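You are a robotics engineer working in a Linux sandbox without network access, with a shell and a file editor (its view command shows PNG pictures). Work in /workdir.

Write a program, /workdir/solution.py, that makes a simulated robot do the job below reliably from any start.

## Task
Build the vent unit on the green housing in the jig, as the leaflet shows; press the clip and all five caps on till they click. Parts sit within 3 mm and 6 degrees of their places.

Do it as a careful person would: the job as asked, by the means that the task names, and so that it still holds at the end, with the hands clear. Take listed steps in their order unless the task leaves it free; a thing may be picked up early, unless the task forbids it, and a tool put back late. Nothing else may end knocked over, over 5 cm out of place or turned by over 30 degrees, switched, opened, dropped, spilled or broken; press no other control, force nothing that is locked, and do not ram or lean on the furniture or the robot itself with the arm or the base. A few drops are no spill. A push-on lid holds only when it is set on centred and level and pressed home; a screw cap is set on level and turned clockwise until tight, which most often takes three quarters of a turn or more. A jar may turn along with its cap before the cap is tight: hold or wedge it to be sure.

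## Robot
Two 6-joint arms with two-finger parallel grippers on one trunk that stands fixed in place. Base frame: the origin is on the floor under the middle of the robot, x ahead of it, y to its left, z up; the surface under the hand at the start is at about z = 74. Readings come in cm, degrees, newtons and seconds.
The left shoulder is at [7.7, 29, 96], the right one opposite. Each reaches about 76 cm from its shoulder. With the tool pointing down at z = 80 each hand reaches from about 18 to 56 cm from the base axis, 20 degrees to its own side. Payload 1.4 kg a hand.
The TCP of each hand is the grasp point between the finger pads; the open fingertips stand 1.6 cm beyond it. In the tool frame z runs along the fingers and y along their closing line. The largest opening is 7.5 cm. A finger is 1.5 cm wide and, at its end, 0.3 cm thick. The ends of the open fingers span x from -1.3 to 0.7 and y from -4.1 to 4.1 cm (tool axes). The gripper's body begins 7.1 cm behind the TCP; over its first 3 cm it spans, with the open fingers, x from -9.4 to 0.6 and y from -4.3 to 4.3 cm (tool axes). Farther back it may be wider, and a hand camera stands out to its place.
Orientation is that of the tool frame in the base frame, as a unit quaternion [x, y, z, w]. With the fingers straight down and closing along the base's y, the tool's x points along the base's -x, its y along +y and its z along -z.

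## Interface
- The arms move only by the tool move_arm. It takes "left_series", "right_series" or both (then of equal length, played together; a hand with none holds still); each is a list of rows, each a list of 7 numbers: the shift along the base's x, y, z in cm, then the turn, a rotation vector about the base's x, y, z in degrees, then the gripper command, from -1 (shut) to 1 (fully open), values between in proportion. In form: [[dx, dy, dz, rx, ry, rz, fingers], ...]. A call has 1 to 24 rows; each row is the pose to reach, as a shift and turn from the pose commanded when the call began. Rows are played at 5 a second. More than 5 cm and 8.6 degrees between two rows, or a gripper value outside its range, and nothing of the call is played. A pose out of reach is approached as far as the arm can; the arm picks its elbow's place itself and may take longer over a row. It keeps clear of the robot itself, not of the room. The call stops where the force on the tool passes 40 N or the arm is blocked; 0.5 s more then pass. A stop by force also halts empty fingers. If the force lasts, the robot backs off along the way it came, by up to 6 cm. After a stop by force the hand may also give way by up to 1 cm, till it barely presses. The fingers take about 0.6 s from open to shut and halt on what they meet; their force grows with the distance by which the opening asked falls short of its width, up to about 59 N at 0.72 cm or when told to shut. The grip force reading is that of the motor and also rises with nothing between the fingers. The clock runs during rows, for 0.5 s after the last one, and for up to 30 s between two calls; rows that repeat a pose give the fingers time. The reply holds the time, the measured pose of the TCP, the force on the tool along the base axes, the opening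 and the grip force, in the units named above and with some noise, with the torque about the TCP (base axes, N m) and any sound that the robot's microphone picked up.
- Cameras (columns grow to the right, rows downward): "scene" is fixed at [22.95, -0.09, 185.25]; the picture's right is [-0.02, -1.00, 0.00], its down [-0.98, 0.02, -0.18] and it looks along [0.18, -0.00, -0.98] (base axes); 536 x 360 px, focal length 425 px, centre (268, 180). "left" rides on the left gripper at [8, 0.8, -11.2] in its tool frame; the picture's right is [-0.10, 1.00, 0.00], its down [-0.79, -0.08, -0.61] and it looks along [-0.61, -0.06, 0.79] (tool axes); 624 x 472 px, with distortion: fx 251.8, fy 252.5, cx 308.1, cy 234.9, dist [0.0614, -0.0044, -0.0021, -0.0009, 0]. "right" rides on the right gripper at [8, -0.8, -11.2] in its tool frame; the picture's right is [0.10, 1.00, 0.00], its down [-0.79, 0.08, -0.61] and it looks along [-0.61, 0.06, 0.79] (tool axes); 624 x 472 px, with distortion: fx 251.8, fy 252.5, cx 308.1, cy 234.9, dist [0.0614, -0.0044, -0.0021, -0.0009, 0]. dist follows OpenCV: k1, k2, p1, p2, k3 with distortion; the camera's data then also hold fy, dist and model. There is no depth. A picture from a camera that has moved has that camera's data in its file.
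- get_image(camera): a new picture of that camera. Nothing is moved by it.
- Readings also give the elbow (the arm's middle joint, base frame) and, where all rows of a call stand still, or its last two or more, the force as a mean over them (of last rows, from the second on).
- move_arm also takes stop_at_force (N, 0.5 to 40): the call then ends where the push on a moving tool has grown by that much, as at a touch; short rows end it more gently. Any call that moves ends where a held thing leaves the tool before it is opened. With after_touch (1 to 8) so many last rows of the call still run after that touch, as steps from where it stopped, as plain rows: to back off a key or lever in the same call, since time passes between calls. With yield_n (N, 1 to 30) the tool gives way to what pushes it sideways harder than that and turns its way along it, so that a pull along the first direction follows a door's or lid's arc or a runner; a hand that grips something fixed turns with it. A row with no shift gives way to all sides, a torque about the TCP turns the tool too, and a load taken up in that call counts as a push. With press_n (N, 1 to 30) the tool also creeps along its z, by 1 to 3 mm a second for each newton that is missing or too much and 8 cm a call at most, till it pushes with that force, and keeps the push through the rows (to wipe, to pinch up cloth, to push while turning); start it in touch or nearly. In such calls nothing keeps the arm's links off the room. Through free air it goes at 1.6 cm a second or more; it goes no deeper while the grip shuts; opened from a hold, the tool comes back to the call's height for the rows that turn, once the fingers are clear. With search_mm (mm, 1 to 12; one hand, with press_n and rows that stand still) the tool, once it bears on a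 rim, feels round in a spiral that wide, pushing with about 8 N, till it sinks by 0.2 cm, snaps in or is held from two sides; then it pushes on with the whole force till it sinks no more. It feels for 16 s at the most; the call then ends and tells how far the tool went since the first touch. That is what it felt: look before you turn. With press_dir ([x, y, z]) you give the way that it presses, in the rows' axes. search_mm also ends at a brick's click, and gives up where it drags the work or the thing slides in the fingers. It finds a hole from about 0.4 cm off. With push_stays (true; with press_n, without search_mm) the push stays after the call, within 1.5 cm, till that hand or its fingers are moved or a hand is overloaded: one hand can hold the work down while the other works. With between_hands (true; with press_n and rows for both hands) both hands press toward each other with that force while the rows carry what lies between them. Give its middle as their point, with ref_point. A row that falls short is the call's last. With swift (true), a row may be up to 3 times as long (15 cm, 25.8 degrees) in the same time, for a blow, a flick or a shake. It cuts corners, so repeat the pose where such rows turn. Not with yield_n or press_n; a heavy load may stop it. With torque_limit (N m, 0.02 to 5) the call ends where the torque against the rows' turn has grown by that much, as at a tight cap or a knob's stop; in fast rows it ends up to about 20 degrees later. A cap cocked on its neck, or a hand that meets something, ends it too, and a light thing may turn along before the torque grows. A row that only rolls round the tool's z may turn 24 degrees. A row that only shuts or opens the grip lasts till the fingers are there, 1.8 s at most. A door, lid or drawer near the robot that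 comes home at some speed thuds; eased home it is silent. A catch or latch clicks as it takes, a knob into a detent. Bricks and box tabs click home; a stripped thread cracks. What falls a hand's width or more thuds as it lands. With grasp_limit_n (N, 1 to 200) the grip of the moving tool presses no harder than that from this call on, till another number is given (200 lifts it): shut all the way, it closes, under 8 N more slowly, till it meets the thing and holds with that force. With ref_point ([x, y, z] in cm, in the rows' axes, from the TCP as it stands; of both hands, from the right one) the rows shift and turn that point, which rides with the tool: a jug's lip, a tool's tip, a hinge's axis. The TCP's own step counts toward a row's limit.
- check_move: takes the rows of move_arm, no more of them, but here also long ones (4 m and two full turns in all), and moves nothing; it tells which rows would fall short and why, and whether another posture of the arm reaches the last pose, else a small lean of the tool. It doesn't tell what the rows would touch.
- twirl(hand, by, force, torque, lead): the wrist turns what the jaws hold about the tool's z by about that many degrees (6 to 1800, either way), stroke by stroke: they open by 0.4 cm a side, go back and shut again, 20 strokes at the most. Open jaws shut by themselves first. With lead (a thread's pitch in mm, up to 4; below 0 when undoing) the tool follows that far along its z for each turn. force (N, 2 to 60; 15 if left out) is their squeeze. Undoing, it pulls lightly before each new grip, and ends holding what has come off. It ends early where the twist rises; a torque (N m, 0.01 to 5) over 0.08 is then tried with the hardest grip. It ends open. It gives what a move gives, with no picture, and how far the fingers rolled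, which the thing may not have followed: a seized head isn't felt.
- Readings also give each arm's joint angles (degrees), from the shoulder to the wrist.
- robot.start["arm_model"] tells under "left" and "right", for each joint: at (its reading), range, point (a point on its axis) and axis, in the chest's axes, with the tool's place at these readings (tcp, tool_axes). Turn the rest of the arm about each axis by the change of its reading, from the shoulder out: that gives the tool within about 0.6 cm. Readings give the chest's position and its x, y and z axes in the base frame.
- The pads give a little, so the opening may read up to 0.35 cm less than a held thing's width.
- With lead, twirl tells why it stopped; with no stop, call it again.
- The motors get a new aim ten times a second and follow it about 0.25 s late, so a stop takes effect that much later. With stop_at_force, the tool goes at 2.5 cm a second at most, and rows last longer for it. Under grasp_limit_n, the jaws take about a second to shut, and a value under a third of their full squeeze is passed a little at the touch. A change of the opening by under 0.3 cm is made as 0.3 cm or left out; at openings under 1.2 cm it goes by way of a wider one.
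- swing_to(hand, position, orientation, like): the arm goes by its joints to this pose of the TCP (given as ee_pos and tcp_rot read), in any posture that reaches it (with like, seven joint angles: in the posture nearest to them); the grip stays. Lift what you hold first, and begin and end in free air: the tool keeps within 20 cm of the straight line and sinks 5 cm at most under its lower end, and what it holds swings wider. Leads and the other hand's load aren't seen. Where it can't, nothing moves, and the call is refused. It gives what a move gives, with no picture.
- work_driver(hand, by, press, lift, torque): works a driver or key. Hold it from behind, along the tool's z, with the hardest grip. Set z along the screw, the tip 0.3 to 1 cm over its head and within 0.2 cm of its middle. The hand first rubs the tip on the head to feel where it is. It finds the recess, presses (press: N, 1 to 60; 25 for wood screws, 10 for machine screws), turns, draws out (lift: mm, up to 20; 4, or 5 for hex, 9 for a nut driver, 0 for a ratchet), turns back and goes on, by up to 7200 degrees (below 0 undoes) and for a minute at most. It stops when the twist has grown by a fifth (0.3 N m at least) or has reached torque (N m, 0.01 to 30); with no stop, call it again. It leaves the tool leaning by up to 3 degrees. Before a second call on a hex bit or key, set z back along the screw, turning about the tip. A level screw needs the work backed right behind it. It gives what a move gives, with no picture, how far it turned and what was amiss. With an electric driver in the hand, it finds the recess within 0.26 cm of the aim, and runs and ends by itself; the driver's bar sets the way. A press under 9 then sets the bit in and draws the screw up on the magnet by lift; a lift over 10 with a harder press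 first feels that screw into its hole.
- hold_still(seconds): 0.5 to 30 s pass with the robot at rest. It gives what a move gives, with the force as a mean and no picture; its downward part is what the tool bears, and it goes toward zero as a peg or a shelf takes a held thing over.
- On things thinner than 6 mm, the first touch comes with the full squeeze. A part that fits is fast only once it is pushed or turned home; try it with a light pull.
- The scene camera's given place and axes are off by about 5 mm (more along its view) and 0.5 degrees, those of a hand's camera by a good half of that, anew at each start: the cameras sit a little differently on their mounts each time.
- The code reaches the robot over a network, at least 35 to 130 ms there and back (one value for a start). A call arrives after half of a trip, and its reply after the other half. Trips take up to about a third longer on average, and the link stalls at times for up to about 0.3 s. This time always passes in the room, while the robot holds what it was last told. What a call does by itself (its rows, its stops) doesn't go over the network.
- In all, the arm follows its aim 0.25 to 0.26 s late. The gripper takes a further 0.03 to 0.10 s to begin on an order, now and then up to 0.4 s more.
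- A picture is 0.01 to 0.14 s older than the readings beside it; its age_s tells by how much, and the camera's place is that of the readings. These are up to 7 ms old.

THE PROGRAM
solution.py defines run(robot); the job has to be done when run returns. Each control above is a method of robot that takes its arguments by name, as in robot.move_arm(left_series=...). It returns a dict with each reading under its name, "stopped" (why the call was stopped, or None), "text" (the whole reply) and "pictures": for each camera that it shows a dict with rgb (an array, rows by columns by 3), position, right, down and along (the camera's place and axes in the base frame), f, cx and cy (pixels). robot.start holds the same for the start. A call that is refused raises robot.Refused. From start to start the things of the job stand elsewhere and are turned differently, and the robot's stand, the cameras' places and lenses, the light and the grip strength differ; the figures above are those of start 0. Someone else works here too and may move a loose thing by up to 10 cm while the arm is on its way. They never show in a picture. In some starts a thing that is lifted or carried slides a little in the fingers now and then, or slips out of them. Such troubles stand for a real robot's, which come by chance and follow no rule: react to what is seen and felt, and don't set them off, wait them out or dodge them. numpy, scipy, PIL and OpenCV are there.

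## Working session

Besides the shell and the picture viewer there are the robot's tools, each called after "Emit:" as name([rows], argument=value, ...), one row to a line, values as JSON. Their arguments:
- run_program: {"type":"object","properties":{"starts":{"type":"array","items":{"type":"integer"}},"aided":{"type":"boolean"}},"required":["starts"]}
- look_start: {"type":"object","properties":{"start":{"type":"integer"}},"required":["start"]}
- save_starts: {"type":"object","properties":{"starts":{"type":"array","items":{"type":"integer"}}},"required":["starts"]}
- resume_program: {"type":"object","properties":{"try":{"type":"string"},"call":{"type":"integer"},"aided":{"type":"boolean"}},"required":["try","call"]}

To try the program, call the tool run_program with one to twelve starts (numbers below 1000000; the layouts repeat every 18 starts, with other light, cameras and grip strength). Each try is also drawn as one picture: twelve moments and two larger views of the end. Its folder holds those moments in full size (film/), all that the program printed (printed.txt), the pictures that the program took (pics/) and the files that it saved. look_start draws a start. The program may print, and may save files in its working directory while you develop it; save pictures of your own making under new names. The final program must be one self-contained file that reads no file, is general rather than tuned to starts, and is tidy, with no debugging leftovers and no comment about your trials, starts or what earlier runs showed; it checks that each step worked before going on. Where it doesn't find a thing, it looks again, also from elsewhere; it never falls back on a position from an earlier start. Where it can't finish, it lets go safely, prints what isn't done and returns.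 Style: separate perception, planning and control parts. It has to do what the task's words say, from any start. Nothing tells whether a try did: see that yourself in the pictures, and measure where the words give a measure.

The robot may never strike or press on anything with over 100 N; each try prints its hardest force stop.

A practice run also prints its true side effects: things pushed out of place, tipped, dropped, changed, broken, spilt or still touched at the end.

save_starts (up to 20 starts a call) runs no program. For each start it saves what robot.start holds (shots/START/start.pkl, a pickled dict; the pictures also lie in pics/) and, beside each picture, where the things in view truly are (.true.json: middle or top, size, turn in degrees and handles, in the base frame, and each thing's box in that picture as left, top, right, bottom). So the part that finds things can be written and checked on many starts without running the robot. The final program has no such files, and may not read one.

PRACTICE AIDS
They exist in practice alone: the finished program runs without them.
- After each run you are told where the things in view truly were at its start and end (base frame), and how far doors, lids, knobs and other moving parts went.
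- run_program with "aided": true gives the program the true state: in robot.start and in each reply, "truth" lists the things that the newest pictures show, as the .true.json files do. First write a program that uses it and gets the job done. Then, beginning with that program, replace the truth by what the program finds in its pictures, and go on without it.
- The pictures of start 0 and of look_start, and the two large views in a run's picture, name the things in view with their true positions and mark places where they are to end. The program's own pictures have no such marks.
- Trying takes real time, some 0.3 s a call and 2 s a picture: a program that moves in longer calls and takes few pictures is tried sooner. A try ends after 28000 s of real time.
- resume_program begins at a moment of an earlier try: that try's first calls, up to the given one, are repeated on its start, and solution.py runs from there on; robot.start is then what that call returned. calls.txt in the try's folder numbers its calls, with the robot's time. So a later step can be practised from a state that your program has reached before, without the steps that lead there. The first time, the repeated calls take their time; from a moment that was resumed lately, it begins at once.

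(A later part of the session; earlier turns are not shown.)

```bash
cd /workdir && cat src/b_shapes.py && cat src/f_control.py
```

```text
# ======================================================================================
# Shapes of the things.  Each stands on z = 0 of its own axes.
# ======================================================================================

ANY, TABLE, GREEN, METAL, DARK, SLATE, WHITE, YELLOW, BRASS, ORANGE, BLUE, PLEATS, STEEL, HOLE = range(14)
QUARTERS = (0, 90, 180, 270)

PLATE, FLOOR, POST_TOP, PIN_TOP, SPINDLE_TOP = 9.445, 1.18, 3.61, 6.0, 4.3
PIN_PLACES = [(x, y) for x in (5.6, -5.6) for y in (-5.6, 5.6)]
SLOT_DISTANCE, SLOT_WIDTH = 6.3, 0.7
RACK_TOP, RAIL_TOP, RACK_SLOTS = 1.2, 2.3, (-6.75, -2.25, 2.25, 6.75)


def square(half, bottom, top, stuff):
    return box((-half, half), (-half, half), (bottom, top), stuff)


def jig_solids():
    solids = [square(PLATE, 0, 0.8, METAL), square(7, 0.8, 1.16, GREEN), Drum(0, 0, 0.3, 1.16, 4.25, STEEL)]
    solids += [Drum(x, y, 0.29, POST_TOP, 5.93, GREEN) for x, y in PIN_PLACES]
    for yaw in QUARTERS:
        solids.append(box((4.26, 7), (4.26, 7), (1.16, POST_TOP), GREEN, yaw))
        for side in (-1, 1):
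            solids.append(box((7.07, 8.06), (side * 4.04, side * 6.59), (0.8, 1.99), DARK, yaw))
            solids += [box(rib, (side * 3.7, side * 4.26), (1.16, POST_TOP), GREEN, yaw)
                       for rib in ((5.71, 5.93), (6.67, 7))]
    return solids


def rack_solids():
    rails = [box((-2.5, 2.5), (y + side * 0.35, y + side * 0.69), (1.12, RAIL_TOP), DARK)
             for y in RACK_SLOTS for side in (-1, 1)]
    return rails + [box((-3.5, 3.5), (-8.88, 8.88), (0, 1.12), DARK)]


def hole(x, y, radius, height):
    return Drum(x, y, radius, height, height + 0.005, HOLE)


def bore(radius):
    """A hole in a part's underside."""
    return hole(0, 0, radius, -0.005)


def filter_solids():
    return [box((-4.2, 4.2), (-0.25, 0.25), (0, 3.5), BLUE), box((-3.7, 3.7), (-0.255, 0.255), (0.6, 3.09), PLEATS)]


def stack(stuff, *steps):
    """Drums on top of each other, each given by its radius and its top."""
    bottoms = [0] + [top for _, top in steps]
    return [Drum(0, 0, radius, bottom, top, stuff) for (radius, top), bottom in zip(steps, bottoms)]


def cover_solids():
    corners = [(sx * x, sy * y, z) for sx in (-1, 1) for sy in (-1, 1) for x, y in ((7, 6.66), (6.66, 7))
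               for z in (0, 0.26)]
    return ([Block(corners, GREEN), Drum(0, 0, 1.3, 0.26, 2.06, GREEN), hole(0, 0, 0.89, 2.06)]
            + [hole(x, y, 0.375, 0.26) for x, y in PIN_PLACES])


class Kind:
    """A kind of part: its shape, and how it is held.

    width is the size between the fingers, tips the height of the fingertips over its underside, squeeze the
    grip in newtons, period the turn after which it looks the same (0 if it is round), and clicks tells whether
    it has to be pressed on.
    """

    def __init__(self, name, count, stuff, solids, width, tips, squeeze, period=0, clicks=False):
        self.name, self.count, self.stuff = name, count, stuff
        self.width, self.tips, self.squeeze, self.period, self.clicks = width, tips, squeeze, period, clicks
        self.shape = Shape(solids, 0.25 if period else 0.15, 8)
        self.radius, self.height = self.shape.high[0], self.shape.high[2]
        self.middle, self.small = self.height / 2 * UP, self.radius < 2


BUSH = Kind("brass bush", 1, BRASS, stack(BRASS, (0.99, 0.26), (0.585, 2.46)) + [hole(0, 0, 0.32, 2.46), bore(0.32)],
            width=1.2, tips=1.1, squeeze=30)
FAN = Kind("fan wheel", 1, SLATE,
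           stack(SLATE, (4.2, 0.19), (1.19, 2.18)) + [hole(0, 0, 0.64, 2.18), Drum(0, 0, 3.9, 0.3, 1.0, ANY)],
           width=2.4, tips=0.9, squeeze=30)
CLIP = Kind("spindle clip", 1, YELLOW, stack(YELLOW, (0.9, 0.8), (0.78, 0.93)) + [bore(0.31)],
            width=1.8, tips=0.25, squeeze=35, clicks=True)
FILTER = Kind("filter", 4, BLUE, filter_solids(), width=0.5, tips=2.0, squeeze=50, period=180)
DAMPER = Kind("rubber damper", 4, DARK, stack(DARK, (0.875, 1.17)) + [hole(0, 0, 0.38, 1.17), bore(0.38)],
              width=1.8, tips=0.3, squeeze=25)
COVER = Kind("cover", 1, GREEN, cover_solids(), width=2.6, tips=0.7, squeeze=40, period=90)
CAP = Kind("corner cap", 4, WHITE, stack(WHITE, (0.79, 1.21), (0.67, 1.35)) + [bore(0.31)],
           width=1.6, tips=0.5, squeeze=35, clicks=True)
DUST_CAP = Kind("dust cap", 1, ORANGE, stack(ORANGE, (1.67, 1.31), (1.55, 1.45)) + [bore(1.31)],
                width=3.4, tips=0.4, squeeze=35, clicks=True)
KINDS = (BUSH, FAN, CLIP, FILTER, DAMPER, COVER, CAP, DUST_CAP)

# A filter that lies on its face is held in another way.  LAID is the filter's pose in the axes of this kind.
LAID = pose([0, -1.75, 0.25], turn([-90, 0, 0]))
FLAT_FILTER = Kind("filter", 0, BLUE, [Block(apply(LAID, block.corners), block.stuff) for block in filter_solids()],
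                   width=3.5, tips=0.6, squeeze=25, period=180)

# Where a part goes, and the height of its underside when it first meets what guides it there.
Seat = namedtuple("Seat", "kind pose entry")
SEATS = ([Seat(BUSH, pose([0, 0, FLOOR]), SPINDLE_TOP), Seat(FAN, pose([0, 0, 1.43]), 3.66),
          Seat(CLIP, pose([0, 0, 3.7]), SPINDLE_TOP)]
         + [Seat(FILTER, flat_pose([0, 0, 0], yaw) @ pose([0, SLOT_DISTANCE, FLOOR]), POST_TOP)
            for yaw in (-90, 180, 0, 90)]
         + [Seat(DAMPER, pose([x, y, POST_TOP]), PIN_TOP) for x, y in PIN_PLACES]
         + [Seat(COVER, pose([0, 0, 4.81]), PIN_TOP)]
         + [Seat(CAP, pose([x, y, 5.07]), PIN_TOP) for x, y in PIN_PLACES]
         + [Seat(DUST_CAP, pose([0, 0, 5.85]), 6.87)])

JIG = Shape(jig_solids())
RACK = Shape(rack_solids())
TABLE_TOP = Shape([square(200, -2, -1, TABLE)], 100)

# Sections through a finger in the tool's axes: z, front x, back x, inner y and outer y.
FINGER_SECTIONS = ((1.6, 0.54, -0.67, 0.0, 0.28), (-0.87, 0.48, -2.63, 0.0, 0.76), (-2.8, 0.52, -4.78, 0.2, 1.49),
                   (-4.3, 0.52, -6.1, 0.2, 2.13), (-5.15, 0.52, -9.3, 0.2, 2.45))
TIP = FINGER_SECTIONS[0][0]
WIDEST = 7.5
CAMERA_BODY = Block([(x, y, z) for y in (-2, 2) for x, z in
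                     ((8.85, -10.55), (10.1, -12.3), (8.45, -13.6), (0, -12.6), (0, -11.5))], ANY)


def hand_shape(opening):
    return _hand_shape(round(opening * 50) / 50)


@lru_cache(maxsize=None)
def _hand_shape(opening):
    solids = []
    for side in (-1, 1):
        rings = [[(x, side * (opening / 2 + y), z) for x in (front, back) for y in (inner, outer)]
                 for z, front, back, inner, outer in FINGER_SECTIONS]
        solids += [Block(a + b, SLATE) for a, b in zip(rings, rings[1:])]
    half = max(4.5, opening / 2 + 2.7)
    body = [box((-9.5, 0.8), (-half, half), (-9.5, -5.0), ANY), box((-8, 0.5), (-4, 4), (-20, -9.5), ANY)]
    return Shape(solids + body, 0.2)


class Part:
    """One part, and where it is believed to be.  It is fallen unless it stands on the table, or in its place."""

    def __init__(self, kind, place, score=0.0, fallen=False):
        self.kind, self.pose, self.score, self.fallen = kind, place, score, fallen

    def thing(self):
        return self.kind.shape, self.pose

    def middle(self):
        return apply(self.pose, self.kind.middle)


class Load(Part):
    """A part in a hand; its pose is in the tool's axes.

    The hinge lies between the pads, with its y along the closing line and its z up the part.  The slip is the
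    step about the hinge by which the part has moved since it was taken from its origin.  The doubt is how far
    it may be off along the camera's line of sight.
    """

    def __init__(self, part, held, origin):
        super().__init__(part.kind, held, fallen=part.fallen)
        self.origin = origin
        up = held[:3, 2]
        ahead = unit(np.cross([0, 1, 0], up))
        self.hinge = pose([0, 0, TIP - 0.4], np.array([ahead, np.cross(up, ahead), up]).T)
        self.taken, self.slip, self.doubt = held, np.zeros(6), 0.35

    def move_hinge(self, moved):
        self.slip, self.pose = step_between(self.hinge, moved), moved @ inverse(self.hinge) @ self.taken


class Bench:
    """All that is known of the things, in the jig's axes, whose origin is on the table under the spindle.

    lost holds points near which a part has to be looked for, and hands the shapes of hands that are in the way.
    """

    def __init__(self):
        self.loose, self.fitted, self.lost, self.hands = [], [], [], []
        self.rack = None
        self.walls, self.off_table = np.zeros((0, 3)), np.zeros((0, 2))

    def is_table(self, point, radius):
        return np.linalg.norm(self.off_table - point[:2], axis=1).min(initial=np.inf) > radius

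    def is_open_table(self, point):
        """Whether a point is over the table, and over neither the jig nor the rack."""
        on_rack = self.rack is not None and np.all(np.abs(apply(inverse(self.rack), point))[:2] < RACK.high[:2] + 0.4)
        return np.abs(point[:2]).max() > PLATE + 0.4 and not on_rack

    def is_on_table(self, part):
        return self.is_open_table(part.middle()) and part.kind.shape.lowest(part.pose) < 0.6

    def unit_things(self, without=None):
        return [(JIG, np.eye(4))] + [part.thing() for part in self.fitted if part is not without]

    def table_things(self, without=None):
        things = [part.thing() for part in self.loose if part is not without]
        return things + self.hands + ([] if self.rack is None else [(RACK, self.rack)])

    def things(self, without=None):
        return self.unit_things(without) + self.table_things(without)

    def loose_of(self, kind):
        return [part for part in self.loose if part.kind.name == kind.name]

    def missing(self):
        known = [part.kind.name for part in self.loose + self.fitted]
        return [kind for kind in KINDS if known.count(kind.name) < kind.count]


# ======================================================================================
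# Control
# ======================================================================================

# A part that gets this far beside its place is sliding off what should guide it.
ASTRAY = 0.6


class Trouble(Exception):
    """A step has not worked."""


class Lost(Trouble):
    """A part isn't where it was believed to be: at this point."""

    def __init__(self, why, point):
        super().__init__(why)
        self.point = point


def heard_click(reply):
    return any(line.startswith("heard") and ("snap" in line or "click" in line) for line in reply["text"].splitlines())


class Arm:
    """One arm with its gripper and camera.  Its poses are in the jig's axes and are those of the true fingers."""

    LAG = np.array([0.15, 0.35, 0.2, 0.22, 0.2, 0.25])
    STIFFNESS = np.array([80, 80, 80, 10, 10, 10])
    DRAG = 0.5
    MOST_ROWS = 24

    def __init__(self, robot, side):
        self.robot, self.side = robot, side
        self.chain = Chain(robot.start, side)
        self._read(robot.start)
        self.aim, self.grip, self.load = self.joints, 1.0, None
        self.first_picture = Picture(robot.start["pictures"][side])
        given = inverse(self.chain.forward(self.joints)) @ self.first_picture.given
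        self.mount = find_mount(self.first_picture, given, self.opening)[0]
        self.calibration, self.correction = None, np.eye(4)
        self.drag, self.clicked = self.DRAG, False
        self.relax()

    def _read(self, reply):
        tool = pose(reply[self.side + "_ee_pos"], Rotation.from_quat(reply[self.side + "_tcp_rot"]).as_matrix())
        self.joints = self.chain.refine(np.array(reply[self.side + "_joint angles"])[self.chain.used], tool)
        self.opening = max(reply[self.side + "_gripper_width"], 0.0)

    def foot(self):
        return apply(self.calibration.base, self.chain.points[0])

    def camera_at(self, joints):
        return self.correction @ self.calibration.camera(joints)

    def tool_at(self, joints):
        return self.camera_at(joints) @ inverse(self.mount)

    def tool(self):
        return self.tool_at(self.joints)

    def solve(self, tools, seed=None, margin=0.0):
        return self.calibration.solve(inverse(self.correction) @ tools @ self.mount, seed, margin)

    def hand(self):
        """The hand and its load, in the camera's axes."""
        things = [(hand_shape(self.opening), np.eye(4))] + ([] if self.load is None else [self.load.thing()])
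        return seen_from(self.mount, things)

    def holds(self, kind):
        return -0.35 < self.opening - kind.width < 0.2

    def look(self):
        picture = Picture(self.robot.get_image(camera=self.side)["pictures"][self.side])
        return View(picture, self.camera_at(self.joints), self.hand())

    def learn(self, camera, information):
        """Takes in where the camera has been seen to be."""
        self.calibration.learn(self.joints, camera, information)
        self.correction = camera @ inverse(self.calibration.camera(self.joints))

    def relax(self):
        """Aims at where the arm is.  That ends any push, and makes the aim known again."""
        self.aim = self.joints
        tool, like = self.chain.forward(self.aim), np.zeros(7)
        like[self.chain.used] = self.aim
        try:
            self._read(self.robot.swing_to(hand=self.side, position=tool[:3, 3].tolist(), like=like.tolist(),
                                           orientation=Rotation.from_matrix(tool[:3, :3]).as_quat().tolist()))
        except self.robot.Refused:
            pass

    def play(self, rows, **options):
        """Plays rows of joint angles in one call."""
        begin = self.chain.forward(self.aim)
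        series = [[float(v) for v in (*(tool - begin)[:3, 3], *turn_of(tool @ inverse(begin)), self.grip)]
                  for tool in self.chain.forward(np.array(rows))]
        try:
            reply = self.robot.move_arm(**{self.side + "_series": series}, **options)
        except self.robot.Refused as why:
            self.relax()
            raise Trouble("a move of the %s arm was refused: %s" % (self.side, why)) from None
        self._read(reply)
        self.aim = rows[-1]
        self.clicked |= heard_click(reply)
        if reply["stopped"] or "out of reach" in reply["text"]:
            self.relax()
            self._read(self.robot.hold_still(seconds=1))
        if self.load and not self.holds(self.load.kind):
            load, self.load = self.load, None
            raise Lost("the %s has slipped out of the fingers" % load.kind.name, (self.tool() @ load.pose)[:3, 3])
        return reply

    def play_all(self, rows):
        for some in np.array_split(rows, -(-len(rows) // self.MOST_ROWS)):
            stopped = self.play(some)["stopped"]
            if stopped:
                raise Trouble("the %s arm was stopped: %s" % (self.side, stopped))

    def follow(self, way, pace=1.0):
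        """Moves along a way of joint angles, aiming a little beyond its end to make up for friction."""
        rows = timed(self.chain, np.vstack([self.aim, way]), pace)
        heading = np.clip((rows[-1] - np.vstack([self.joints, rows])[-min(4, len(rows) + 1)]) / 0.3, -1, 1)
        self.play_all(np.vstack([rows[:-1], [rows[-1] + self.LAG * heading] * 2, rows[-1:]]))
        if np.abs(self.joints - self.aim).max() > 1.2:
            self._read(self.robot.hold_still(seconds=1))

    def travel(self, obstacles, goal):
        """Goes up, across and down to these joint angles."""
        way = plan_way(self, obstacles, goal, self.load)
        self.correction, self.drag = np.eye(4), self.DRAG
        self.follow(way)

    def move_to(self, tool, pace=0.35):
        self.follow(straight_way(self, self.aim, tool), pace)

    def lower(self, tool, point, step, tolerance=np.inf, steering=0.5, patience=0.9):
        """Feels its way down to a pose in steps, keeping a point of the tool over its place.

        Tells whether it got there.  It gives up, resting on what is in the way, when the aim has run ahead of the
        tool by patience more than it needs to in free air.
        """
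        aim, goal = self.tool_at(self.aim), apply(tool, point)
        miss, waits = apply(self.tool(), point) - goal, 0
        while True:
            down = np.clip(miss[2], 0.15, step) if miss[2] > 0.08 else min(miss[2] + 0.2, 0)
            waits += down <= 0
            if waits > 3 or (down == 0 and np.linalg.norm(miss[:2]) < tolerance):
                return True
            twist = wrap(heading_of(self.tool()[:3, 1]) - heading_of(tool[:3, 1]))
            place = apply(aim, point) - np.r_[steering * miss[:2], down]
            aim = flat_pose(place, -steering * twist) @ pose([0, 0, 0], aim[:3, :3]) @ pose(-point)
            rows = np.linspace(self.aim, self.solve(aim, self.aim, 0.3)[0], 2 + int(abs(down) / 0.4))[1:]
            stopped = self.play(rows)["stopped"]
            before, miss = miss, apply(self.tool(), point) - goal
            lead = (apply(self.tool(), point) - place)[2]
            if (before - miss)[2] > 0.7 * down > 0:
                self.drag = np.clip(lead, 0.3, 1.2)
            if stopped or lead > self.drag + patience or (not steering and np.linalg.norm(miss[:2]) > ASTRAY):
                return False

    def bearing(self, point, force):
        """By how much the soft joints have to be aimed off to push a point of the tool straight down with a force."""
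        heights = np.array([apply(self.tool_at(self.joints + 0.1 * axis), point)[2] for axis in np.eye(6)])
        levers = (heights - apply(self.tool(), point)[2]) / 100 / np.radians(0.1)
        return -np.degrees(force * levers / self.STIFFNESS)

    def rub(self, tools, point):
        """Bears down lightly with a point of the tool and moves along these poses, at the height where it rests."""
        def resting(tools):
            height = apply(self.tool(), point)[2]
            tools = np.array([shifted(T, (height - apply(T, point)[2]) * UP) for T in tools])
            return self.solve(tools, self.joints, 0.3)[0]

        rows = resting(tools) + self.bearing(point, 2.5)
        lead_in = np.linspace(self.aim, rows[0], 2 + int(np.abs(rows[0] - self.aim).max() / 3))[1:-1]
        self.play_all(np.vstack([lead_in, rows]))
        self.play(np.linspace(self.aim, resting(tools[-1:])[0], 3)[1:])

    def press(self, point, forces):
        """Pushes a point of the tool straight down, harder and harder, till it clicks or begins to slide aside."""
        rest, start = self.joints, apply(self.tool(), point)
        for force in forces:
            reply = self.play(np.linspace(self.aim, rest + self.bearing(point, force), 4)[1:])
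            slid = np.linalg.norm((apply(self.tool(), point) - start)[:2])
            note('    push', force, self.clicked, apply(self.tool(), point) - start, np.array(reply[self.side + '_contact_force']))  #dev
            if self.clicked or reply["stopped"] or slid > 0.4 + 0.03 * force:
                break
        self.play(np.linspace(self.aim, rest, 7)[1:])

    def ask_opening(self, opening):
        """The fingers go to this opening with the next move."""
        self.grip = float(np.clip(2 * opening / WIDEST - 1, -1, 1))

    def set_opening(self, opening, **options):
        self.ask_opening(opening)
        self.play([self.aim] * 3, **options)


class Insertion:
    """The moves by which an arm brings the part that it holds down into a place, whose mouth is at the height entry.

    A move is a small shift and turn of the part, in the axes of the place.
    """

    ROCKS = (0, 4, -4, 8, -8)

    def __init__(self, arm, place, entry):
        self.arm, self.load, self.place, self.entry = arm, arm.load, place, entry
        self.bottom = place[2, 3]

    def tool_at(self, height, move):
        return shifted(self.place, (height - self.bottom) * UP) @ move @ inverse(self.load.pose)

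    def miss(self):
        return (self.arm.tool() @ self.load.pose - self.place)[:3, 3]

    def is_astray(self, leeway=0.0):
        return np.linalg.norm(self.miss()[:2]) > ASTRAY + leeway

    def is_down(self):
        between_posts = self.load.kind is not FILTER or abs(self.miss() @ self.place[:3, 0]) < 0.28
        return self.miss()[2] < 0.35 and between_posts and not self.is_astray()

    def lower(self, height, step, move, **how):
        return self.arm.lower(self.tool_at(height, move), self.load.pose[:3, 3], step, **how)

    def stir(self, moves):
        self.arm.rub([self.tool_at(self.bottom, move) for move in moves], self.load.pose[:3, 3])

    def sink(self, move):
        """Lets the part find its own way down.  Where it wedges, it is rocked about the fingers' closing line."""
        if not self.lower(self.entry - 0.7, 0.3, move, steering=0, patience=0.45):
            return
        deepest = self.bottom - (0 if self.load.kind is DAMPER else 0.6)
        self.lower(deepest, 0.5, move, steering=0)
        axis = (inverse(self.place) @ self.arm.tool())[:3, 1]
        for before, after in zip(self.ROCKS, self.ROCKS[1:]):
            if self.load.kind.clicks or self.is_down() or self.is_astray():
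                break
            moves = [pose([0, 0, 0], turn(angle * axis)) for angle in np.linspace(before, after, 6)]
            self.stir(moves)
            self.lower(deepest, 0.3, moves[-1], steering=0)
            note('  rock', after, self.where())  #dev

    def where(self):  #dev
        P = self.arm.tool() @ self.load.pose  #dev
        return np.r_[(P - self.place)[:2, 3], P[2, 3], turn_of(P @ inverse(self.place))]  #dev
```

```bash
cd /workdir && cat devlog.py x_job.py mk.py x_drop.py rv.py t14.py ed.py; cat sm.py
```

```text
import pickle, time, base64, zlib, traceback, os
np.set_printoptions(precision=2, suppress=True, linewidth=170)
DEV = dict(views=[], moves=[], fits=[], notes=[], states={}, n=0, calls=0, t=0)
def note(*a):
    t=' '.join(('%.2f'%x if isinstance(x,float) else str(x)) for x in a); DEV['notes'].append('[c%d p%d t%.0f] '%(DEV['calls'],DEV['n'],DEV['t'])+t)
class Proxy:
    def __init__(s, robot): s._r = robot; s.start = robot.start; s.Refused = robot.Refused
    def __getattr__(s, name):
        f = getattr(s._r, name)
        def call(**k):
            DEV['calls'] += 1
            try: r = f(**k)
            except s.Refused as e: note('REFUSED', name, e); raise
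            DEV['t'] = r.get('t', DEV['t'])
            if 'truth' in r and r['truth']: DEV['truth'] = r['truth']
            if name != 'get_image':
                extra = [l for l in r['text'].split('\n') if not l.startswith(('t:','left_','right_','chest','left joints','right joints')) and 'stops so far' not in l]
                if extra: note('    reply', name, ' | '.join(extra)[:330])
            return r
        return call
_look = Arm.look
def look(self):
    v = _look(self); DEV['n'] += 1; v.picture.n = DEV['n']
    DEV['views'].append(dict(n=DEV['n'], side=self.side, png=cv2.imencode('.png', v.picture.rgb.astype(np.uint8))[1], lens=v.picture.lens.__dict__, given=v.picture.given,
        camera=v.camera, anchored=v.camera, joints=self.joints, opening=self.opening, mount=self.mount, load=self.load and (self.load.kind.name, self.load.pose), taken=self.load and self.load.taken, call=DEV['calls'], bench=bench_state(), truth=DEV.get('truth')))
    return v
Arm.look = look
_learn = Arm.learn
def learn(self, camera, information):
    _learn(self, camera, information); DEV['views'][-1]['anchored'] = camera
Arm.learn = learn
def bench_state():
    b = DEV['job'].bench
    return dict(loose=[(p.kind.name,p.pose) for p in b.loose], fitted=[(p.kind.name,p.pose) for p in b.fitted], rack=b.rack)
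_play = Arm.play
def play(self, rows, **o):
    before = self.joints, self.aim; r = _play(self, rows, **o)
    DEV['moves'].append(dict(call=DEV['calls'], side=self.side, rows=np.array(rows), before=before, joints=self.joints, options=o, grip=self.grip, tool=self.tool(), reply={k:v for k,v in r.items() if k!='pictures'}))
    return r
Arm.play = play
_fit = fit_edges
def fit_edges(picture, pivot, things, others, prior, reach, start=np.zeros(6)):
    f = _fit(picture, pivot, things, others, prior, reach, start); e = f.edges
    if hasattr(picture,'n'):
        name = 'jig' if things[0][0] is JIG else ([k.name for k in KINDS if k.shape is things[0][0]]+['other'])[0]
        DEV['fits'].append(dict(n=picture.n, name=name, support=f.support, step=step_between(pivot,f.pose), uv=picture.lens.project(e.points).astype(np.float32), w=e.weights.astype(np.float32), miss=e.misses(np.eye(4)).astype(np.float32) if len(e.points) else [], pose=f.pose))
    return f
_init = Job.__init__
def init(self, robot):
    DEV['job'] = self; _init(self, robot)
Job.__init__ = init
_fill = Job.fill
def fill(self, seat):
    k = [s is seat for s in SEATS].index(True); plain = lambda o, *no: {a: (list(b) if isinstance(b, list) else b) for a, b in o.__dict__.items() if a not in no}
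    DEV['states'][k] = dict(call=DEV['calls'], seat=k, bench=bench_state(), rest=plain(self.bench, 'loose', 'fitted'), active=self.active.side,
        arms=[(plain(a, 'robot', 'chain', 'calibration', 'first_picture'), plain(a.chain), plain(a.calibration, 'chain')) for a in self.arms])
    note('=== seat', k); return _fill(self, seat)
Job.fill = fill
def restored(robot, S):
    def make(cls, d): o = cls.__new__(cls); o.__dict__.update(d); return o
    KN = {k.name: k for k in KINDS}; job = make(Job, dict(robot=robot, bench=Bench(), arms=[])); job.bench.__dict__.update(S['rest']); DEV['job'] = job
    job.bench.loose, job.bench.fitted = ([Part(KN[n], T) for n, T in S['bench'][w]] for w in ('loose', 'fitted'))
    for a, c, k in S['arms']:
        arm = make(Arm, dict(dict(clicked=False, drag=.5), **a)); arm.robot = robot; arm.chain = make(Chain, c); arm.calibration = make(Calibration, k); arm.calibration.chain = arm.chain; job.arms.append(arm)
    job.active = [a for a in job.arms if a.side == S['active']][0]; DEV['calls'] = S['call']
    return job
def dump(robot):
    job = DEV['job']
    DEV['start'] = {k:v for k,v in robot.start.items() if k!='pictures'}
    DEV['cal'] = {a.side:(a.calibration.base,a.calibration.errors,a.mount) for a in job.arms}
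    DEV['walls'] = job.bench.walls; DEV['off'] = job.bench.off_table; DEV['bench']=bench_state(); DEV.pop('job')
    pickle.dump(DEV, open('log.pkl','wb')); open('notes.txt','w').write('\n'.join(DEV['notes'])+'\n')
def run(robot):
    robot=Proxy(robot)
    try:
        if STATE:
            S=pickle.loads(zlib.decompress(base64.b64decode(STATE))); job=restored(robot,S); first=S['seat']
        else:
            job=Job(robot); job.survey(); first=0
            note('missing',[k.name for k in job.bench.missing()])
        for seat in SEATS[first:LAST+1]: job.fill(seat)
        print('DONE')
    except Exception:
        traceback.print_exc(); note(traceback.format_exc())
    try: job.withdraw()
    except Exception: traceback.print_exc()
    note('cpu %.0f'%time.process_time())
    dump(robot)
"""mk.py [RUN SEAT [LAST]] : dev build, optionally resuming"""
import sys,build,pickle,glob,base64,zlib
build.lib(); state='';last=99
if len(sys.argv)>2:
    run=sorted(glob.glob(f'/workdir/runs/{sys.argv[1]}*'))[0]; S=pickle.load(open(run+'/log.pkl','rb'))['states'][int(sys.argv[2])]
    state=base64.b64encode(zlib.compress(pickle.dumps(S))).decode(); print('resume',run.split('/')[-1],'call',S['call'])
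    if len(sys.argv)>3: last=int(sys.argv[3])
elif len(sys.argv)==2: last=int(sys.argv[1])
open('solution.py','w').write(build.text()+'\n\n'+open('devlog.py').read()+f'\nSTATE={state!r}\nLAST={last}\n'+open('x_job.py').read())

rng=np.random.default_rng(SEED)
def drop_on_way(job,arm,goal,share):
    way=plan_way(arm,Obstacles(job.bench),goal,arm.load); arm.correction=np.eye(4)
    rows=timed(arm.chain,np.vstack([arm.aim,way]),1.0)
    k=int(np.clip(share*len(rows),1,len(rows)-1)); load=arm.load
    if k>20: arm.play_all(rows[:k-18]); rows=rows[k-18:]; k=18
    rows=rows[:k+2]
    begin=arm.chain.forward(arm.aim); g=2*(load.kind.width+0.7)/WIDEST-1
    series=[[float(v) for v in (*(tool-begin)[:3,3],*turn_of(tool@inverse(begin)),arm.grip if i<k-1 else g)] for i,tool in enumerate(arm.chain.forward(np.array(rows)))]
    arm._read(arm.robot.move_arm(**{arm.side+'_series':series})); arm.aim=rows[-1]; arm.load=None; arm.ask_opening(0)
    arm.relax(); arm._read(arm.robot.hold_still(seconds=1))
    return (arm.tool()@load.pose)[:3,3]
def run(robot):
    robot=Proxy(robot)
    S=pickle.loads(zlib.decompress(base64.b64decode(STATE))); job=restored(robot,S); DEV['drops']=[]
    for k in WHICH:
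      try:
        seat=SEATS[k]; tr=plan_move(job.arms,job.bench,seat)
        if not isinstance(tr,Transfer): note('skip',k); continue
        arm=tr.arm; job.take(arm,tr.part,tr.grasp)
        above=tr.place@pose((seat.entry+2.0-tr.place[2,3])*UP) if tr.seat else shifted(tr.place,2.5*UP)
        share=rng.uniform(0.15,1.0)
        p=drop_on_way(job,arm,arm.solve(above@inverse(arm.load.pose),margin=1)[0],share)
        ns=[]
        for d,l,t in((30,0,0),(20,15,35),(20,15,-35)):
            v=job.view_of(arm,p*[1,1,0],d,l,t)
            if v: ok=job.anchor(arm,v,2); ns.append(DEV['n'])
        DEV['drops'].append(dict(kind=seat.kind.name,point=p,views=ns,share=share)); note('DROP',seat.kind.name,'%.2f'%share,p,ns)
      except Exception: note(traceback.format_exc())
    job.withdraw(); dump(robot)
"""review helpers: python3 rv.py RUN first last [crop]"""
from dv import *
import json,sys,glob
HOUS={**{s:(51.8,5.3) for s in(0,3,5,11,16)},**{s:(41.8,15.3) for s in(1,2,6,9,14)},4:(56.8,.3),**{s:(51.8,10.3) for s in(7,8,10)},12:(51.8,.3),13:(51.8,.3),15:(46.8,15.3),17:(51.8,15.3)}
KN={k.name:k for k in KINDS}
def load(run):
    run=sorted(glob.glob(f'/workdir/runs/{run}*'))[0]; return pickle.load(open(run+'/log.pkl','rb'))
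def pic_of(v):
    rgb=cv2.imdecode(v['png'],1); l=v['lens']; G=v['given']
    return Picture(dict(rgb=rgb,f=l['focal'][0],fy=l['focal'][1],cx=l['centre'][0]+.5,cy=l['centre'][1]+.5,dist=[l[k] for k in('k1','k2','p1','p2','k3')],position=G[:3,3],right=G[:3,0],down=G[:3,1],along=G[:3,2]))
def view_of(v,anchored=True):
    op=v['opening']
    th=[(hand_shape(op),np.eye(4))]+([(KN[v['load'][0]].shape,v['load'][1])] if v['load'] else [])
    return View(pic_of(v),v['anchored'] if anchored else v['camera'],seen_from(v['mount'],th))
def bench_of(b,D=None):
    B=Bench(); B.loose=[Part(KN[n],T) for n,T in b['loose']]; B.fitted=[Part(KN[n],T) for n,T in b['fitted']]; B.rack=b['rack']
    if D: B.walls=D['walls']; B.off_table=D['off']
    return B
def overlay(D,n,box=None,s=1,dots=True):
    v=D['views'][n-1]; im=gam(cv2.imdecode(v['png'],1)[...,::-1].copy()); im=cv2.resize(im,None,fx=s,fy=s,interpolation=cv2.INTER_CUBIC)
    for f in D['fits'] if dots else []:
        if f['n']==n and (f['support']>.3 or f['name']=='jig'):
            for p,w,r in zip(f['uv'],f['w'],f['miss']):
                c=(0,255,255) if w>.2 and abs(r)<.7 else (0,0,255) if w>.2 else (255,0,255)
                cv2.circle(im,tuple(int(x) for x in np.round(((p+.5)*s-.5)*8)),6 if s<2 else 8,c,-1,cv2.LINE_AA,3)
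    im=cv2.rotate(im,cv2.ROTATE_180)
    return im if box is None else im[box[1]*s:box[3]*s,box[0]*s:box[2]*s]
def sheet(D,ns,box=None,s=1,cols=4,scale=1,dots=True):
    mont([overlay(D,n,box,s,dots) for n in ns],cols,'/workdir/v/m.png',scale,['p%d c%d %s'%(n,D['views'][n-1]['call'],D['views'][n-1]['side'][0]) for n in ns])
def truth(s):
    T=json.load(open(f'/workdir/shots/{s%18}/pics/000_scene.true.json'))['things']
    for h in('left','right'):
        for t in json.load(open(f'/workdir/shots/{s%18}/pics/000_{h}.true.json'))['things']:
            if not any(t['centre']==u['centre'] for u in T): T.append(t)
    return [(t['name'],np.array(t['centre'][:2])-HOUS[s%18]) for t in T]
def make(cls,d): o=cls.__new__(cls); o.__dict__.update(d); return o
def arms_of(S):
    arms=[]
    for a,c,k in S['arms']:
        arm=make(Arm,a); arm.chain=make(Chain,c); arm.calibration=make(Calibration,k); arm.calibration.chain=arm.chain; arm.correction=np.eye(4); arms.append(arm)
    return arms
if __name__=='__main__':
    D=load(sys.argv[1]); ns=[int(x) for x in sys.argv[2].split(',')] if ',' in sys.argv[2] else list(range(int(sys.argv[2]),min(int(sys.argv[3]),len(D['views']))+1))
    m=sys.argv[-1]
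    if m=='c': sheet(D,ns,(190,170,430,370),2,3 if len(ns)<=9 else 4,1 if len(ns)<=9 else .8)
    elif m=='p': sheet(D,ns,(190,170,430,370),2,3 if len(ns)<=9 else 4,1 if len(ns)<=9 else .8,False)
    else: sheet(D,ns,None,1,4 if len(ns)>6 else 3 if len(ns)>4 else 2,.62 if len(ns)>6 else .8 if len(ns)>4 else 1)
"""t14.py SEED N LAYOUTS : planner coverage with random arm offsets (SEED 0: none); prints only the hard moves"""
from rv import *
import json
class FakeArm(Arm):
    def __init__(s,st,side,H,d):
        s.side=side; s.chain=Chain(st,side); s.mount=nominal_mount(st,side); s.calibration=Calibration(s.chain,pose([-H[0]+d[0]*.42,-H[1]+d[1]*.42,-74]),s.mount); s.correction=np.eye(4); s.joints=s.aim=s.chain.home; s.opening=7.5; s.load=None
        s.calibration.errors[3:6]=d
nm={'brass bush':BUSH,'fan wheel':FAN,'pleated filter':FILTER,'rubber damper':DAMPER,'slotted vent cover':COVER,'spindle clip':CLIP,'corner cap':CAP,'dust cap':DUST_CAP}
seed,N=map(int,sys.argv[1:3])
def walls(s):
    r=[d for d in sorted(glob.glob('runs/02[58]_*')) if int(d.split('start')[1])%18==s] or ['runs/025_start9']; W=load(r[-1][5:])['walls']; return W[W[:,0]>14.5]
for s in map(int,sys.argv[3:]):
  W0=walls(s)
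  for n in range(N):
    d=np.array([[[-5.5,0,0]]*2,[[-3,4,0],[-3,-4,0]],[[5.5,0,0]]*2,[[-3,-4,0],[-3,4,0]]][n]) if seed else np.zeros((2,3))
    st=pickle.load(open(f'shots/{s}/start.pkl','rb')); H=HOUS[s]; B=Bench(); B.rack=pose([9,25.95,0]); B.walls=W0
    T={(t['name'],tuple(t['centre'])):t for c in('scene','left','right') for t in json.load(open(f'shots/{s}/pics/000_{c}.true.json'))['things'] if t['name'] in nm}
    B.loose=[Part(nm[t['name']],flat_pose([t['centre'][0]-H[0],t['centre'][1]-H[1],1.2 if 'filter' in t['name'] else 0],t['yaw'])) for t in T.values()]
    B.off_table=np.array([(-21,y) for y in range(-60,60)])
    arms=[FakeArm(st,h,H,e) for h,e in zip(('left','right'),d)]; o=[]; t=time.time()
    for seat in SEATS:
        if not B.loose_of(seat.kind): continue
        for k in range(4):
            tr=plan_move(arms,B,seat)
            if tr is None: part=B.loose_of(seat.kind)[0]; o.append('NONE-%s%s'%(seat.kind.name.split()[-1],part.pose[:2,3].round())); break
            part=tr.part
            if isinstance(tr,Drag): o.append('DRAG-'+seat.kind.name.split()[-1]); part.pose=shifted(part.pose,tr.pull); continue
            i=tr.seat
            if tr.cost>11: o.append('%s%s%.0f/%.0f%s'%(seat.kind.name.split()[-1][:3],tr.arm.side[0].upper(),180-tilt_of(tr.grasp),tr.cost,'>' if not i else 't%.0f'%tilt_of(tr.place) if tilt_of(tr.place)>1 else '+%.1f'%(tr.place-seat.pose)[2,3] if (tr.place-seat.pose)[2,3]>.1 else ''))
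            if i: break
            part.pose=tr.place
        B.loose.remove(part); B.fitted.append(Part(seat.kind,seat.pose))
    if o: print(s,n,' '.join(o),'%.0fs'%(time.time()-t),flush=True)
def sub(f,a,b):
    f='/workdir/'+f; s=open(f).read(); assert s.count(a)==1,(f,a,s.count(a)); open(f,'w').write(s.replace(a,b))
def cut(f,a,b,new):
    f='/workdir/'+f; s=open(f).read(); i=s.index(a); j=s.index(b,i) if b else len(s); open(f,'w').write(s[:i]+new+s[j:])
A,B,V,W,K,P,C,J=['src/'+n+'.py' for n in('a_geom','b_shapes','c_vision','c_wfind','d_kinematics','e_plan','f_control','g_job')]
"""sm.py RUN : per seat summary (gates g, stirs s, presses p, troubles)"""
import sys,glob,re
for a in sys.argv[1:]:
  for d in sorted(glob.glob(f'runs/{a}*')):
    try: t=open(d+'/notes.txt').read()
    except FileNotFoundError: print(d,'no notes'); continue
    o=[];tr=[]
    for part in t.split('=== seat ')[1:]:
        k=int(part.split()[0]); g,s,p=(part.count(w) for w in('  gate ','  stir ','  press '))
        o.append('%d:%s%s%s'%(k,'g%d'%g if g!=1 else '','s%d'%s if s else '','p%d'%p if p>1 else ''))
        tr+=['   seat %d %s'%(k,l[:170]) for l in part.split('\n') if 'TROUBLE' in l or 'REFUSED' in l or 'Stuck' in l and 'raise' not in l or 'stopped' in l or 'out of reach' in l or re.search('heard: (?!snap)',l)]
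    print(d[5:],' '.join(x for x in o if not x.endswith(':')),'| snaps',t.count('heard: snap'),'|',t.split('\n')[0][-40:] if 'missing' in t.split('\n')[0] else [l[-50:] for l in t.split('\n') if 'missing' in l]); print(*tr,sep='\n',end='\n' if tr else '')
```

```bash
cd /workdir && sed -n '/def sits_well/,$p' src/c_wfind.py; grep -n "^def \|^class " src/c_wfind.py src/c_vision.py src/a_geom.py src/d_kinematics.py
```

```text
def sits_well(view, part, bench):
    """Whether a view shows a fitted part on its place, all the way down and level.  A filter has to show its face."""
    if part.kind is FILTER and abs(unit(apply(inverse(part.pose), view.camera[:3, 3]))[1]) < 0.2:
        return False
    fit = view.fit(part.kind.shape, part.pose, information_of(0.1, 0.1, 0.5, 3, 3, 1), bench.things(part), 8)
    step = step_between(part.pose, fit.pose)
    note('  fitted %.2f' % fit.support, step)  #dev
    return fit.support > 0.45 and fit.score > 0.55 and np.abs(step[:3]).max() < 0.35 and np.abs(step[3:]).max() < 3


def find_mount(picture, mount, opening):
    """The camera's true pose on the tool, from how it sees the fingers."""
    tool, prior = inverse(mount), information_of(0.25, 0.25, 0.3, 0.2, 0.2, 0.2)
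    starts = [np.r_[shift, 0, 0, 0] for shift in [np.zeros(3), *(0.35 * np.eye(3)), *(-0.35 * np.eye(3))]]
    fits = [fit_edges(picture, tool, [(hand_shape(opening), tool)], [], prior, 8, start) for start in starts]
    best = max(fits, key=lambda fit: fit.support)
    return inverse(best.pose), best.support


src/c_wfind.py:15:def ring(inner, outer):
src/c_wfind.py:27:class View:
src/c_wfind.py:87:def match_marks(view, marks, period, table=0.0):
src/c_wfind.py:101:def level(place, height):
src/c_wfind.py:105:def find_by_marks(view, marks, period, things_at, others, shifts=(0,)):
src/c_wfind.py:123:def filter_places(rack):
src/c_wfind.py:127:def find_rack(view, bench):
src/c_wfind.py:134:def find_cover(view, bench):
src/c_wfind.py:139:def find_round(view, kind, bench):
src/c_wfind.py:158:def find_parts(view, kind, bench):
src/c_wfind.py:167:def gap_between(a, b):
src/c_wfind.py:171:def merge_sightings(sightings, known):
src/c_wfind.py:188:def strange_spots(view, kind, bench):
src/c_wfind.py:209:def attitudes_of(kind):
src/c_wfind.py:219:def trace(views, kind, place, bench):
src/c_wfind.py:230:def find_fallen(views, kind, middle, bench):
src/c_wfind.py:239:def settled(part, bench):
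src/c_wfind.py:257:def find_walls(views):
src/c_wfind.py:267:def find_off_table(views):
src/c_wfind.py:273:def guess_jig(scene, hand_views):
src/c_wfind.py:280:def find_camera(view, bench, doubt):
src/c_wfind.py:293:def find_load(view, mount, load, bench):
src/c_wfind.py:318:def sits_well(view, part, bench):
src/c_wfind.py:328:def find_mount(picture, mount, opening):
src/c_vision.py:31:def tint_of(rgb):
src/c_vision.py:36:class Picture:
src/c_vision.py:85:class Edges:
src/c_vision.py:171:def robust_fit(misses, weights, start, prior, scale, rounds=4):
src/c_vision.py:186:def information_of(*spread):
src/c_vision.py:194:def fit_edges(picture, pivot, things, others, prior, reach, start=np.zeros(6)):
src/c_vision.py:217:def seen_from(camera, things):
src/c_vision.py:222:def rough_turn(picture, things, others, span):
src/a_geom.py:27:def unit(v):
src/a_geom.py:32:def turn(rotvec):
src/a_geom.py:37:def turn_of(matrix):
src/a_geom.py:42:def pose(place=(0, 0, 0), axes=None):
src/a_geom.py:50:def flat_pose(place, yaw=0.0):
src/a_geom.py:54:def inverse(T):
src/a_geom.py:58:def apply(T, points):
src/a_geom.py:63:def shifted(T, shift):
src/a_geom.py:67:def nudged(T, step):
src/a_geom.py:72:def step_between(A, B):
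src/a_geom.py:78:def heading_of(vector):
src/a_geom.py:82:def yaw_of(T):
src/a_geom.py:86:def tilt_of(T):
src/a_geom.py:90:def wrap(angle, period=360.0):
src/a_geom.py:94:class Block:
src/a_geom.py:112:def box(x, y, z, stuff, yaw=0):
src/a_geom.py:119:class Shape:
src/a_geom.py:212:def cast(things, eye, rays):
src/a_geom.py:223:class Lens:
src/d_kinematics.py:11:class Chain:
src/d_kinematics.py:91:class Calibration:
```

```bash
cd /workdir && sed -n '1,60p;155,316p' src/c_wfind.py
```

```text
# ======================================================================================
# Perception: finding the things
# ======================================================================================

TABLE_HEIGHT = 74.0
CELL = 0.4
GRID = np.stack(np.meshgrid(np.arange(-45, 90, CELL), np.arange(-75, 70, CELL), indexing="ij"), -1)
ROUGH = information_of(0.6, 0.6, 0.15, 0.3, 0.3, 4)
SLIP = information_of(0.08, 0.06, 0.3, 1.0, 3.0, 2.0)
WIDE_SLIP = information_of(0.4, 0.1, 0.5, 3.0, 10.0, 4.0)
TUMBLED = information_of(0.7, 0.7, 0.7, 20, 20, 20)
BETWEEN_VIEWS = information_of(0.15, 0.15, 0.15, 3, 3, 3)


def ring(inner, outer):
    return lambda x, y: (np.maximum(abs(x), abs(y)) >= inner) & (np.maximum(abs(x), abs(y)) < outer)


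# How the larger things look from above: for each of their colours, its height and where it lies.
JIG_MARKS = ((GREEN, 1.5, ring(0, 6.3)), (METAL, 0.8, ring(8.2, 9.2)), (TABLE, 0, ring(10.2, 11.4)))
COVER_MARKS = ((GREEN, 0.3, ring(0, 6.7)), (TABLE, 0, ring(7.4, 8.6)))
RACK_MARKS = ((BLUE, RACK_TOP + FILTER.height, lambda x, y: (abs(x) < 4.2) & (abs(abs(abs(y) - 4.5) - 2.25) < 0.3)),
              (SLATE, RACK_TOP, lambda x, y: (abs(x) < 3.5) & (abs(y) < 8.8)),
              (TABLE, 0, lambda x, y: (abs(x) < 6) & (abs(y) < 11) & ((abs(x) > 4.8) | (abs(y) > 9.6))))


class View:
    """A picture, its camera's pose, and the hand that is in front of it (in the camera's axes)."""

    def __init__(self, picture, camera, hand):
        self.picture, self.camera, self.hand = picture, camera, hand

    @cached_property
    def free(self):
        return ~self.picture.hidden_by(self.hand)

    def around(self, things):
        return self.hand + seen_from(self.camera, things + [(TABLE_TOP, np.eye(4))])

    def fit(self, shape, place, prior, others, reach):
        """Fits one thing, starting from place."""
        seen = inverse(self.camera) @ place
        fit = fit_edges(self.picture, seen, [(shape, seen)], self.around(others), prior, reach)
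        return fit._replace(pose=self.camera @ fit.pose)

    def pixels_of(self, points):
        """Where points lie in the picture, and whether they are in plain view there."""
        seen = apply(inverse(self.camera), points)
        pixels = self.picture.lens.project(seen)
        shown = self.picture.lens.shows(pixels, 2) & (seen[..., 2] > 0.4 * np.linalg.norm(seen, axis=-1))
        column, row = np.moveaxis(np.where(shown[..., None], pixels.round(), 0).astype(int), -1, 0)
        return (row, column), shown & self.free[row, column]

    def from_above(self, stuff, height):
        """For each cell of the grid at this height: 1 where it shows the stuff, -1 where not, 0 if unseen."""
        pixels, shown = self.pixels_of(np.dstack([GRID, np.full(GRID.shape[:2], height)]))
        return ((2 * self.picture.map_of(stuff)[pixels] - 1) * shown).astype(np.float32)

    def point_at(self, pixel, height):
        ray = self.camera[:3, :3] @ self.picture.lens.rays(pixel)
    return found


def find_parts(view, kind, bench):
    if kind is COVER:
        return find_cover(view, bench)
    if kind is not FILTER:
        return find_round(view, kind, bench)
    places = [] if bench.rack is None else filter_places(bench.rack)
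    return [Part(FILTER, place, 1.0) for place in places if (view.share_of(BLUE, FILTER.shape, place) or 0) > 0.3]


def gap_between(a, b):
    return np.linalg.norm(a[:2, 3] - b[:2, 3])


def merge_sightings(sightings, known):
    """The likeliest parts among sightings from several views, as many as are lacking beside the known ones."""
    groups = []
    for seen in sorted(sightings, key=lambda part: -part.score):
        same = [group for group in groups if group.kind is seen.kind and gap_between(group.pose, seen.pose) < 1.2]
        if same:
            same[0].score += seen.score
        else:
            groups.append(Part(seen.kind, seen.pose, seen.score))
    chosen = list(known)
    for group in sorted(groups, key=lambda part: -part.score):
        taken = any(gap_between(group.pose, part.pose) < (4 if part.kind is FAN else 1.2) for part in chosen)
        if not taken and sum(part.kind is group.kind for part in chosen) < group.kind.count:
            chosen.append(group)
    return chosen[len(known):]


def strange_spots(view, kind, bench):
    """The middles of patches that have a kind's colours, where no known thing accounts for them."""
    picture, rays = view.picture, view.picture.grid(2)
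    things = seen_from(view.camera, bench.things() + [(TABLE_TOP, pose(UP))])
    depth, stuff = (a.reshape(rays.shape[:2]) for a in cast(things, np.zeros(3), rays.reshape(-1, 3))[:2])
    stuff[stuff == ANY] = SLATE
    known = np.max([picture.map_of(s)[::2, ::2] * cv2.dilate((stuff == s).astype(np.uint8), np.ones((5, 5), np.uint8))
                    for s in np.unique(stuff)], 0)
    main, other = ((picture.map_of(s)[::2, ::2] - known > 0.4) & view.free[::2, ::2] & (depth < 60)
                   for s in (kind.stuff, PLEATS if kind is FILTER else kind.stuff))
    count, labels = cv2.connectedComponents(cv2.dilate((main | other).astype(np.uint8), np.ones((3, 3), np.uint8)))
    spots = []
    for patch in ((labels == label) & (main | other) for label in range(1, count)):
        area = np.square(2 * depth[patch] / picture.lens.focal[0]) @ rays[patch][:, 2] ** 3
        if 0.5 < area < 12 * kind.radius ** 2 and (patch & main).sum() > 6:
            middle = cv2.minAreaRect(2 * np.argwhere(patch)[:, ::-1].astype(np.float32))[0]
            ground = np.median(apply(view.camera, rays[patch] * depth[patch][:, None])[:, 2])
            spots.append(view.point_at(middle, ground + min(kind.height / 2, 0.8)))
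    return spots


def attitudes_of(kind):
    """Turns of a part, of which one is near to any way in which it may have come to rest."""
    if kind is FILTER:
        return [turn([0, 0, yaw]) @ turn([tilt, 0, 0]) for tilt in (0, 50, 90, 130) for yaw in range(0, 180, 18)]
    if not kind.small:
        return [turn([0, 0, yaw]) for yaw in range(0, kind.period + 1, 10)]
    return [turn([0, 0, yaw]) @ turn([0, tilt, 0]) for tilt, count in ((0, 1), (45, 6), (90, 10), (135, 6), (180, 1))
            for yaw in np.arange(count) * 360 / count]


def trace(views, kind, place, bench):
    """Fits a part to several views in turn.  Its score is the number of edges borne out, less those that are not."""
    information, score = TUMBLED, 0
    for view in views:
        fit = view.fit(kind.shape, place, information, bench.things(), 8 if kind.small else 16)
        if fit.score > 0.5 and (view.share_of(kind.stuff, kind.shape, fit.pose) or 0) > 0.25:
            place, score = fit.pose, score + len(fit.edges.points) * (2 * fit.score - 1)
            information = np.linalg.inv(np.linalg.inv(fit.information) + np.linalg.inv(BETWEEN_VIEWS))
    return Part(kind, place, score, fallen=True)


def find_fallen(views, kind, middle, bench):
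    """A part that is new, in any attitude, whose middle is near this point; None if these views don't show one."""
    best = max((trace(views, kind, pose(middle, axes) @ pose(-kind.middle), bench) for axes in attitudes_of(kind)),
               key=attrgetter("score"))
    known = any(np.linalg.norm(part.middle() - best.middle()) < 1.1 for part in bench.loose + bench.fitted
                if part.kind is kind)
    return best if best.score > 14 * len(views) and not known else None


def settled(part, bench):
    """What a part that has been found in any attitude comes down to: it may stand in its place after all."""
    kind, place = part.kind, part.pose
    if kind in (FILTER, DAMPER) and tilt_of(place) > 90:
        place = place @ pose(kind.height * UP, turn([180, 0, 0]))
    if kind is FILTER and tilt_of(place) > 45:
        return Part(FLAT_FILTER, place @ flat_pose([0, 0, 0], 180 * (place[2, 1] > 0)) @ inverse(LAID), fallen=True)
    if kind is FILTER:
        slots = [] if bench.rack is None else filter_places(bench.rack)
        slots = [slot for slot in slots if np.linalg.norm((slot - place)[:3, 3]) < 0.9 and tilt_of(place) < 10]
        return Part(kind, slots[0]) if slots else Part(kind, place, fallen=True)
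    if bench.is_on_table(part):
        place = shifted(place, -kind.shape.lowest(place) * UP)
        if tilt_of(place) < (25 if kind.small else 3):
            return Part(kind, level(pose(apply(place, kind.middle), place[:3, :3]), 0))
    return Part(kind, place, fallen=True)


def find_walls(views):
    """Points on the front of what stands up white behind the jig, such as the leaflet."""
    white, table = (sum(view.from_above(stuff, 0) > 0.3 for view in views) for stuff in (WHITE, TABLE))
    blocked = ((white > 1) & (table == 0) & (GRID[..., 0] > PLATE + 5)).astype(np.uint8)
    blocked = cv2.morphologyEx(blocked, cv2.MORPH_OPEN, np.ones((7, 7), np.uint8))
    depth = CELL * cv2.distanceTransform(cv2.dilate(blocked, np.ones((3, 3), np.uint8)), cv2.DIST_L2, 3)[::3, ::3]
    near = (depth > 0) & (depth < 6)
    return np.c_[GRID[::3, ::3][near], 4 * depth[near]]


def find_off_table(views):
    """Points, at the table's height, that aren't known to be on it."""
    table = (sum(view.from_above(TABLE, 0) > 0.3 for view in views) > 0).astype(np.uint8)
    return GRID[::2, ::2][cv2.morphologyEx(table, cv2.MORPH_CLOSE, np.ones((15, 15), np.uint8))[::2, ::2] == 0]


def guess_jig(scene, hand_views):
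    """The jig's pose in the base frame, roughly, from views whose cameras are given in that frame."""
    place, score = match_marks(scene, JIG_MARKS, 90, TABLE_HEIGHT)
    others = [match_marks(view, JIG_MARKS, 90, TABLE_HEIGHT) for view in hand_views]
    return max([(place, 2 * score if score > 0.42 else 0)] + others, key=lambda found: found[1])[0]


def find_camera(view, bench, doubt):
    """Where a view's camera truly is, from the jig and the cover; doubt is how many degrees it may be off."""
    things = seen_from(view.camera, bench.unit_things())
    marks = [thing for thing in things if thing[0] in (JIG, COVER.shape)]
    others = [thing for thing in things if thing[0] not in (JIG, COVER.shape)]
    start = rough_turn(view.picture, things, view.hand, doubt) if doubt > 2 else np.zeros(6)
    spread = min(doubt, 4)
    prior = information_of(*[0.15 + spread / 3] * 3, *[spread] * 3)
    others += view.around(bench.table_things())
    fit = fit_edges(view.picture, np.eye(4), marks, others, prior, 5 + 2 * spread, start)
    return fit._replace(pose=view.camera @ inverse(fit.pose))


def find_load(view, mount, load, bench):
    """How a part sits in the fingers: the fit of its hinge, in the tool's axes."""
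    back = inverse(mount)
    others = view.hand[:1] + View(view.picture, view.camera, []).around(bench.things())
    things = [(load.kind.shape, back @ load.taken)]
    depth = np.r_[load.doubt * unit((load.taken - mount)[:3, 3]) @ load.hinge[:3, :3], 0, 0, 0]
    tries = [(SLIP, load.slip, 8), (SLIP, np.zeros(6), 16), (SLIP, np.array([0, 0, -0.5, 0, 0, 0]), 16)]
    tries += [(WIDE_SLIP, np.array([along, 0, along, 0, pitch, 0]), 16)
              for along, pitch in ((0, 0), (0, 12), (0, -12), (0.4, 0), (-0.4, 0), (-0.8, 0), (0, 25), (0, -25))]

    def merit(fit):
        slip = step_between(back @ load.hinge, fit.pose)
        return (fit.score + fit.support) / 2 - 0.015 * abs(slip[4]) - 0.1 * np.linalg.norm(slip[:3])

    fit = None
    for prior, start, reach in tries:
        prior = np.linalg.inv(np.linalg.inv(prior) + np.outer(depth, depth))
        other = fit_edges(view.picture, back @ load.hinge, things, others, prior, reach, start)
        if fit is None or merit(other) > merit(fit) + 0.05:
            fit = other
        if fit.score > 0.8:
            break
    return fit._replace(pose=mount @ fit.pose)
```

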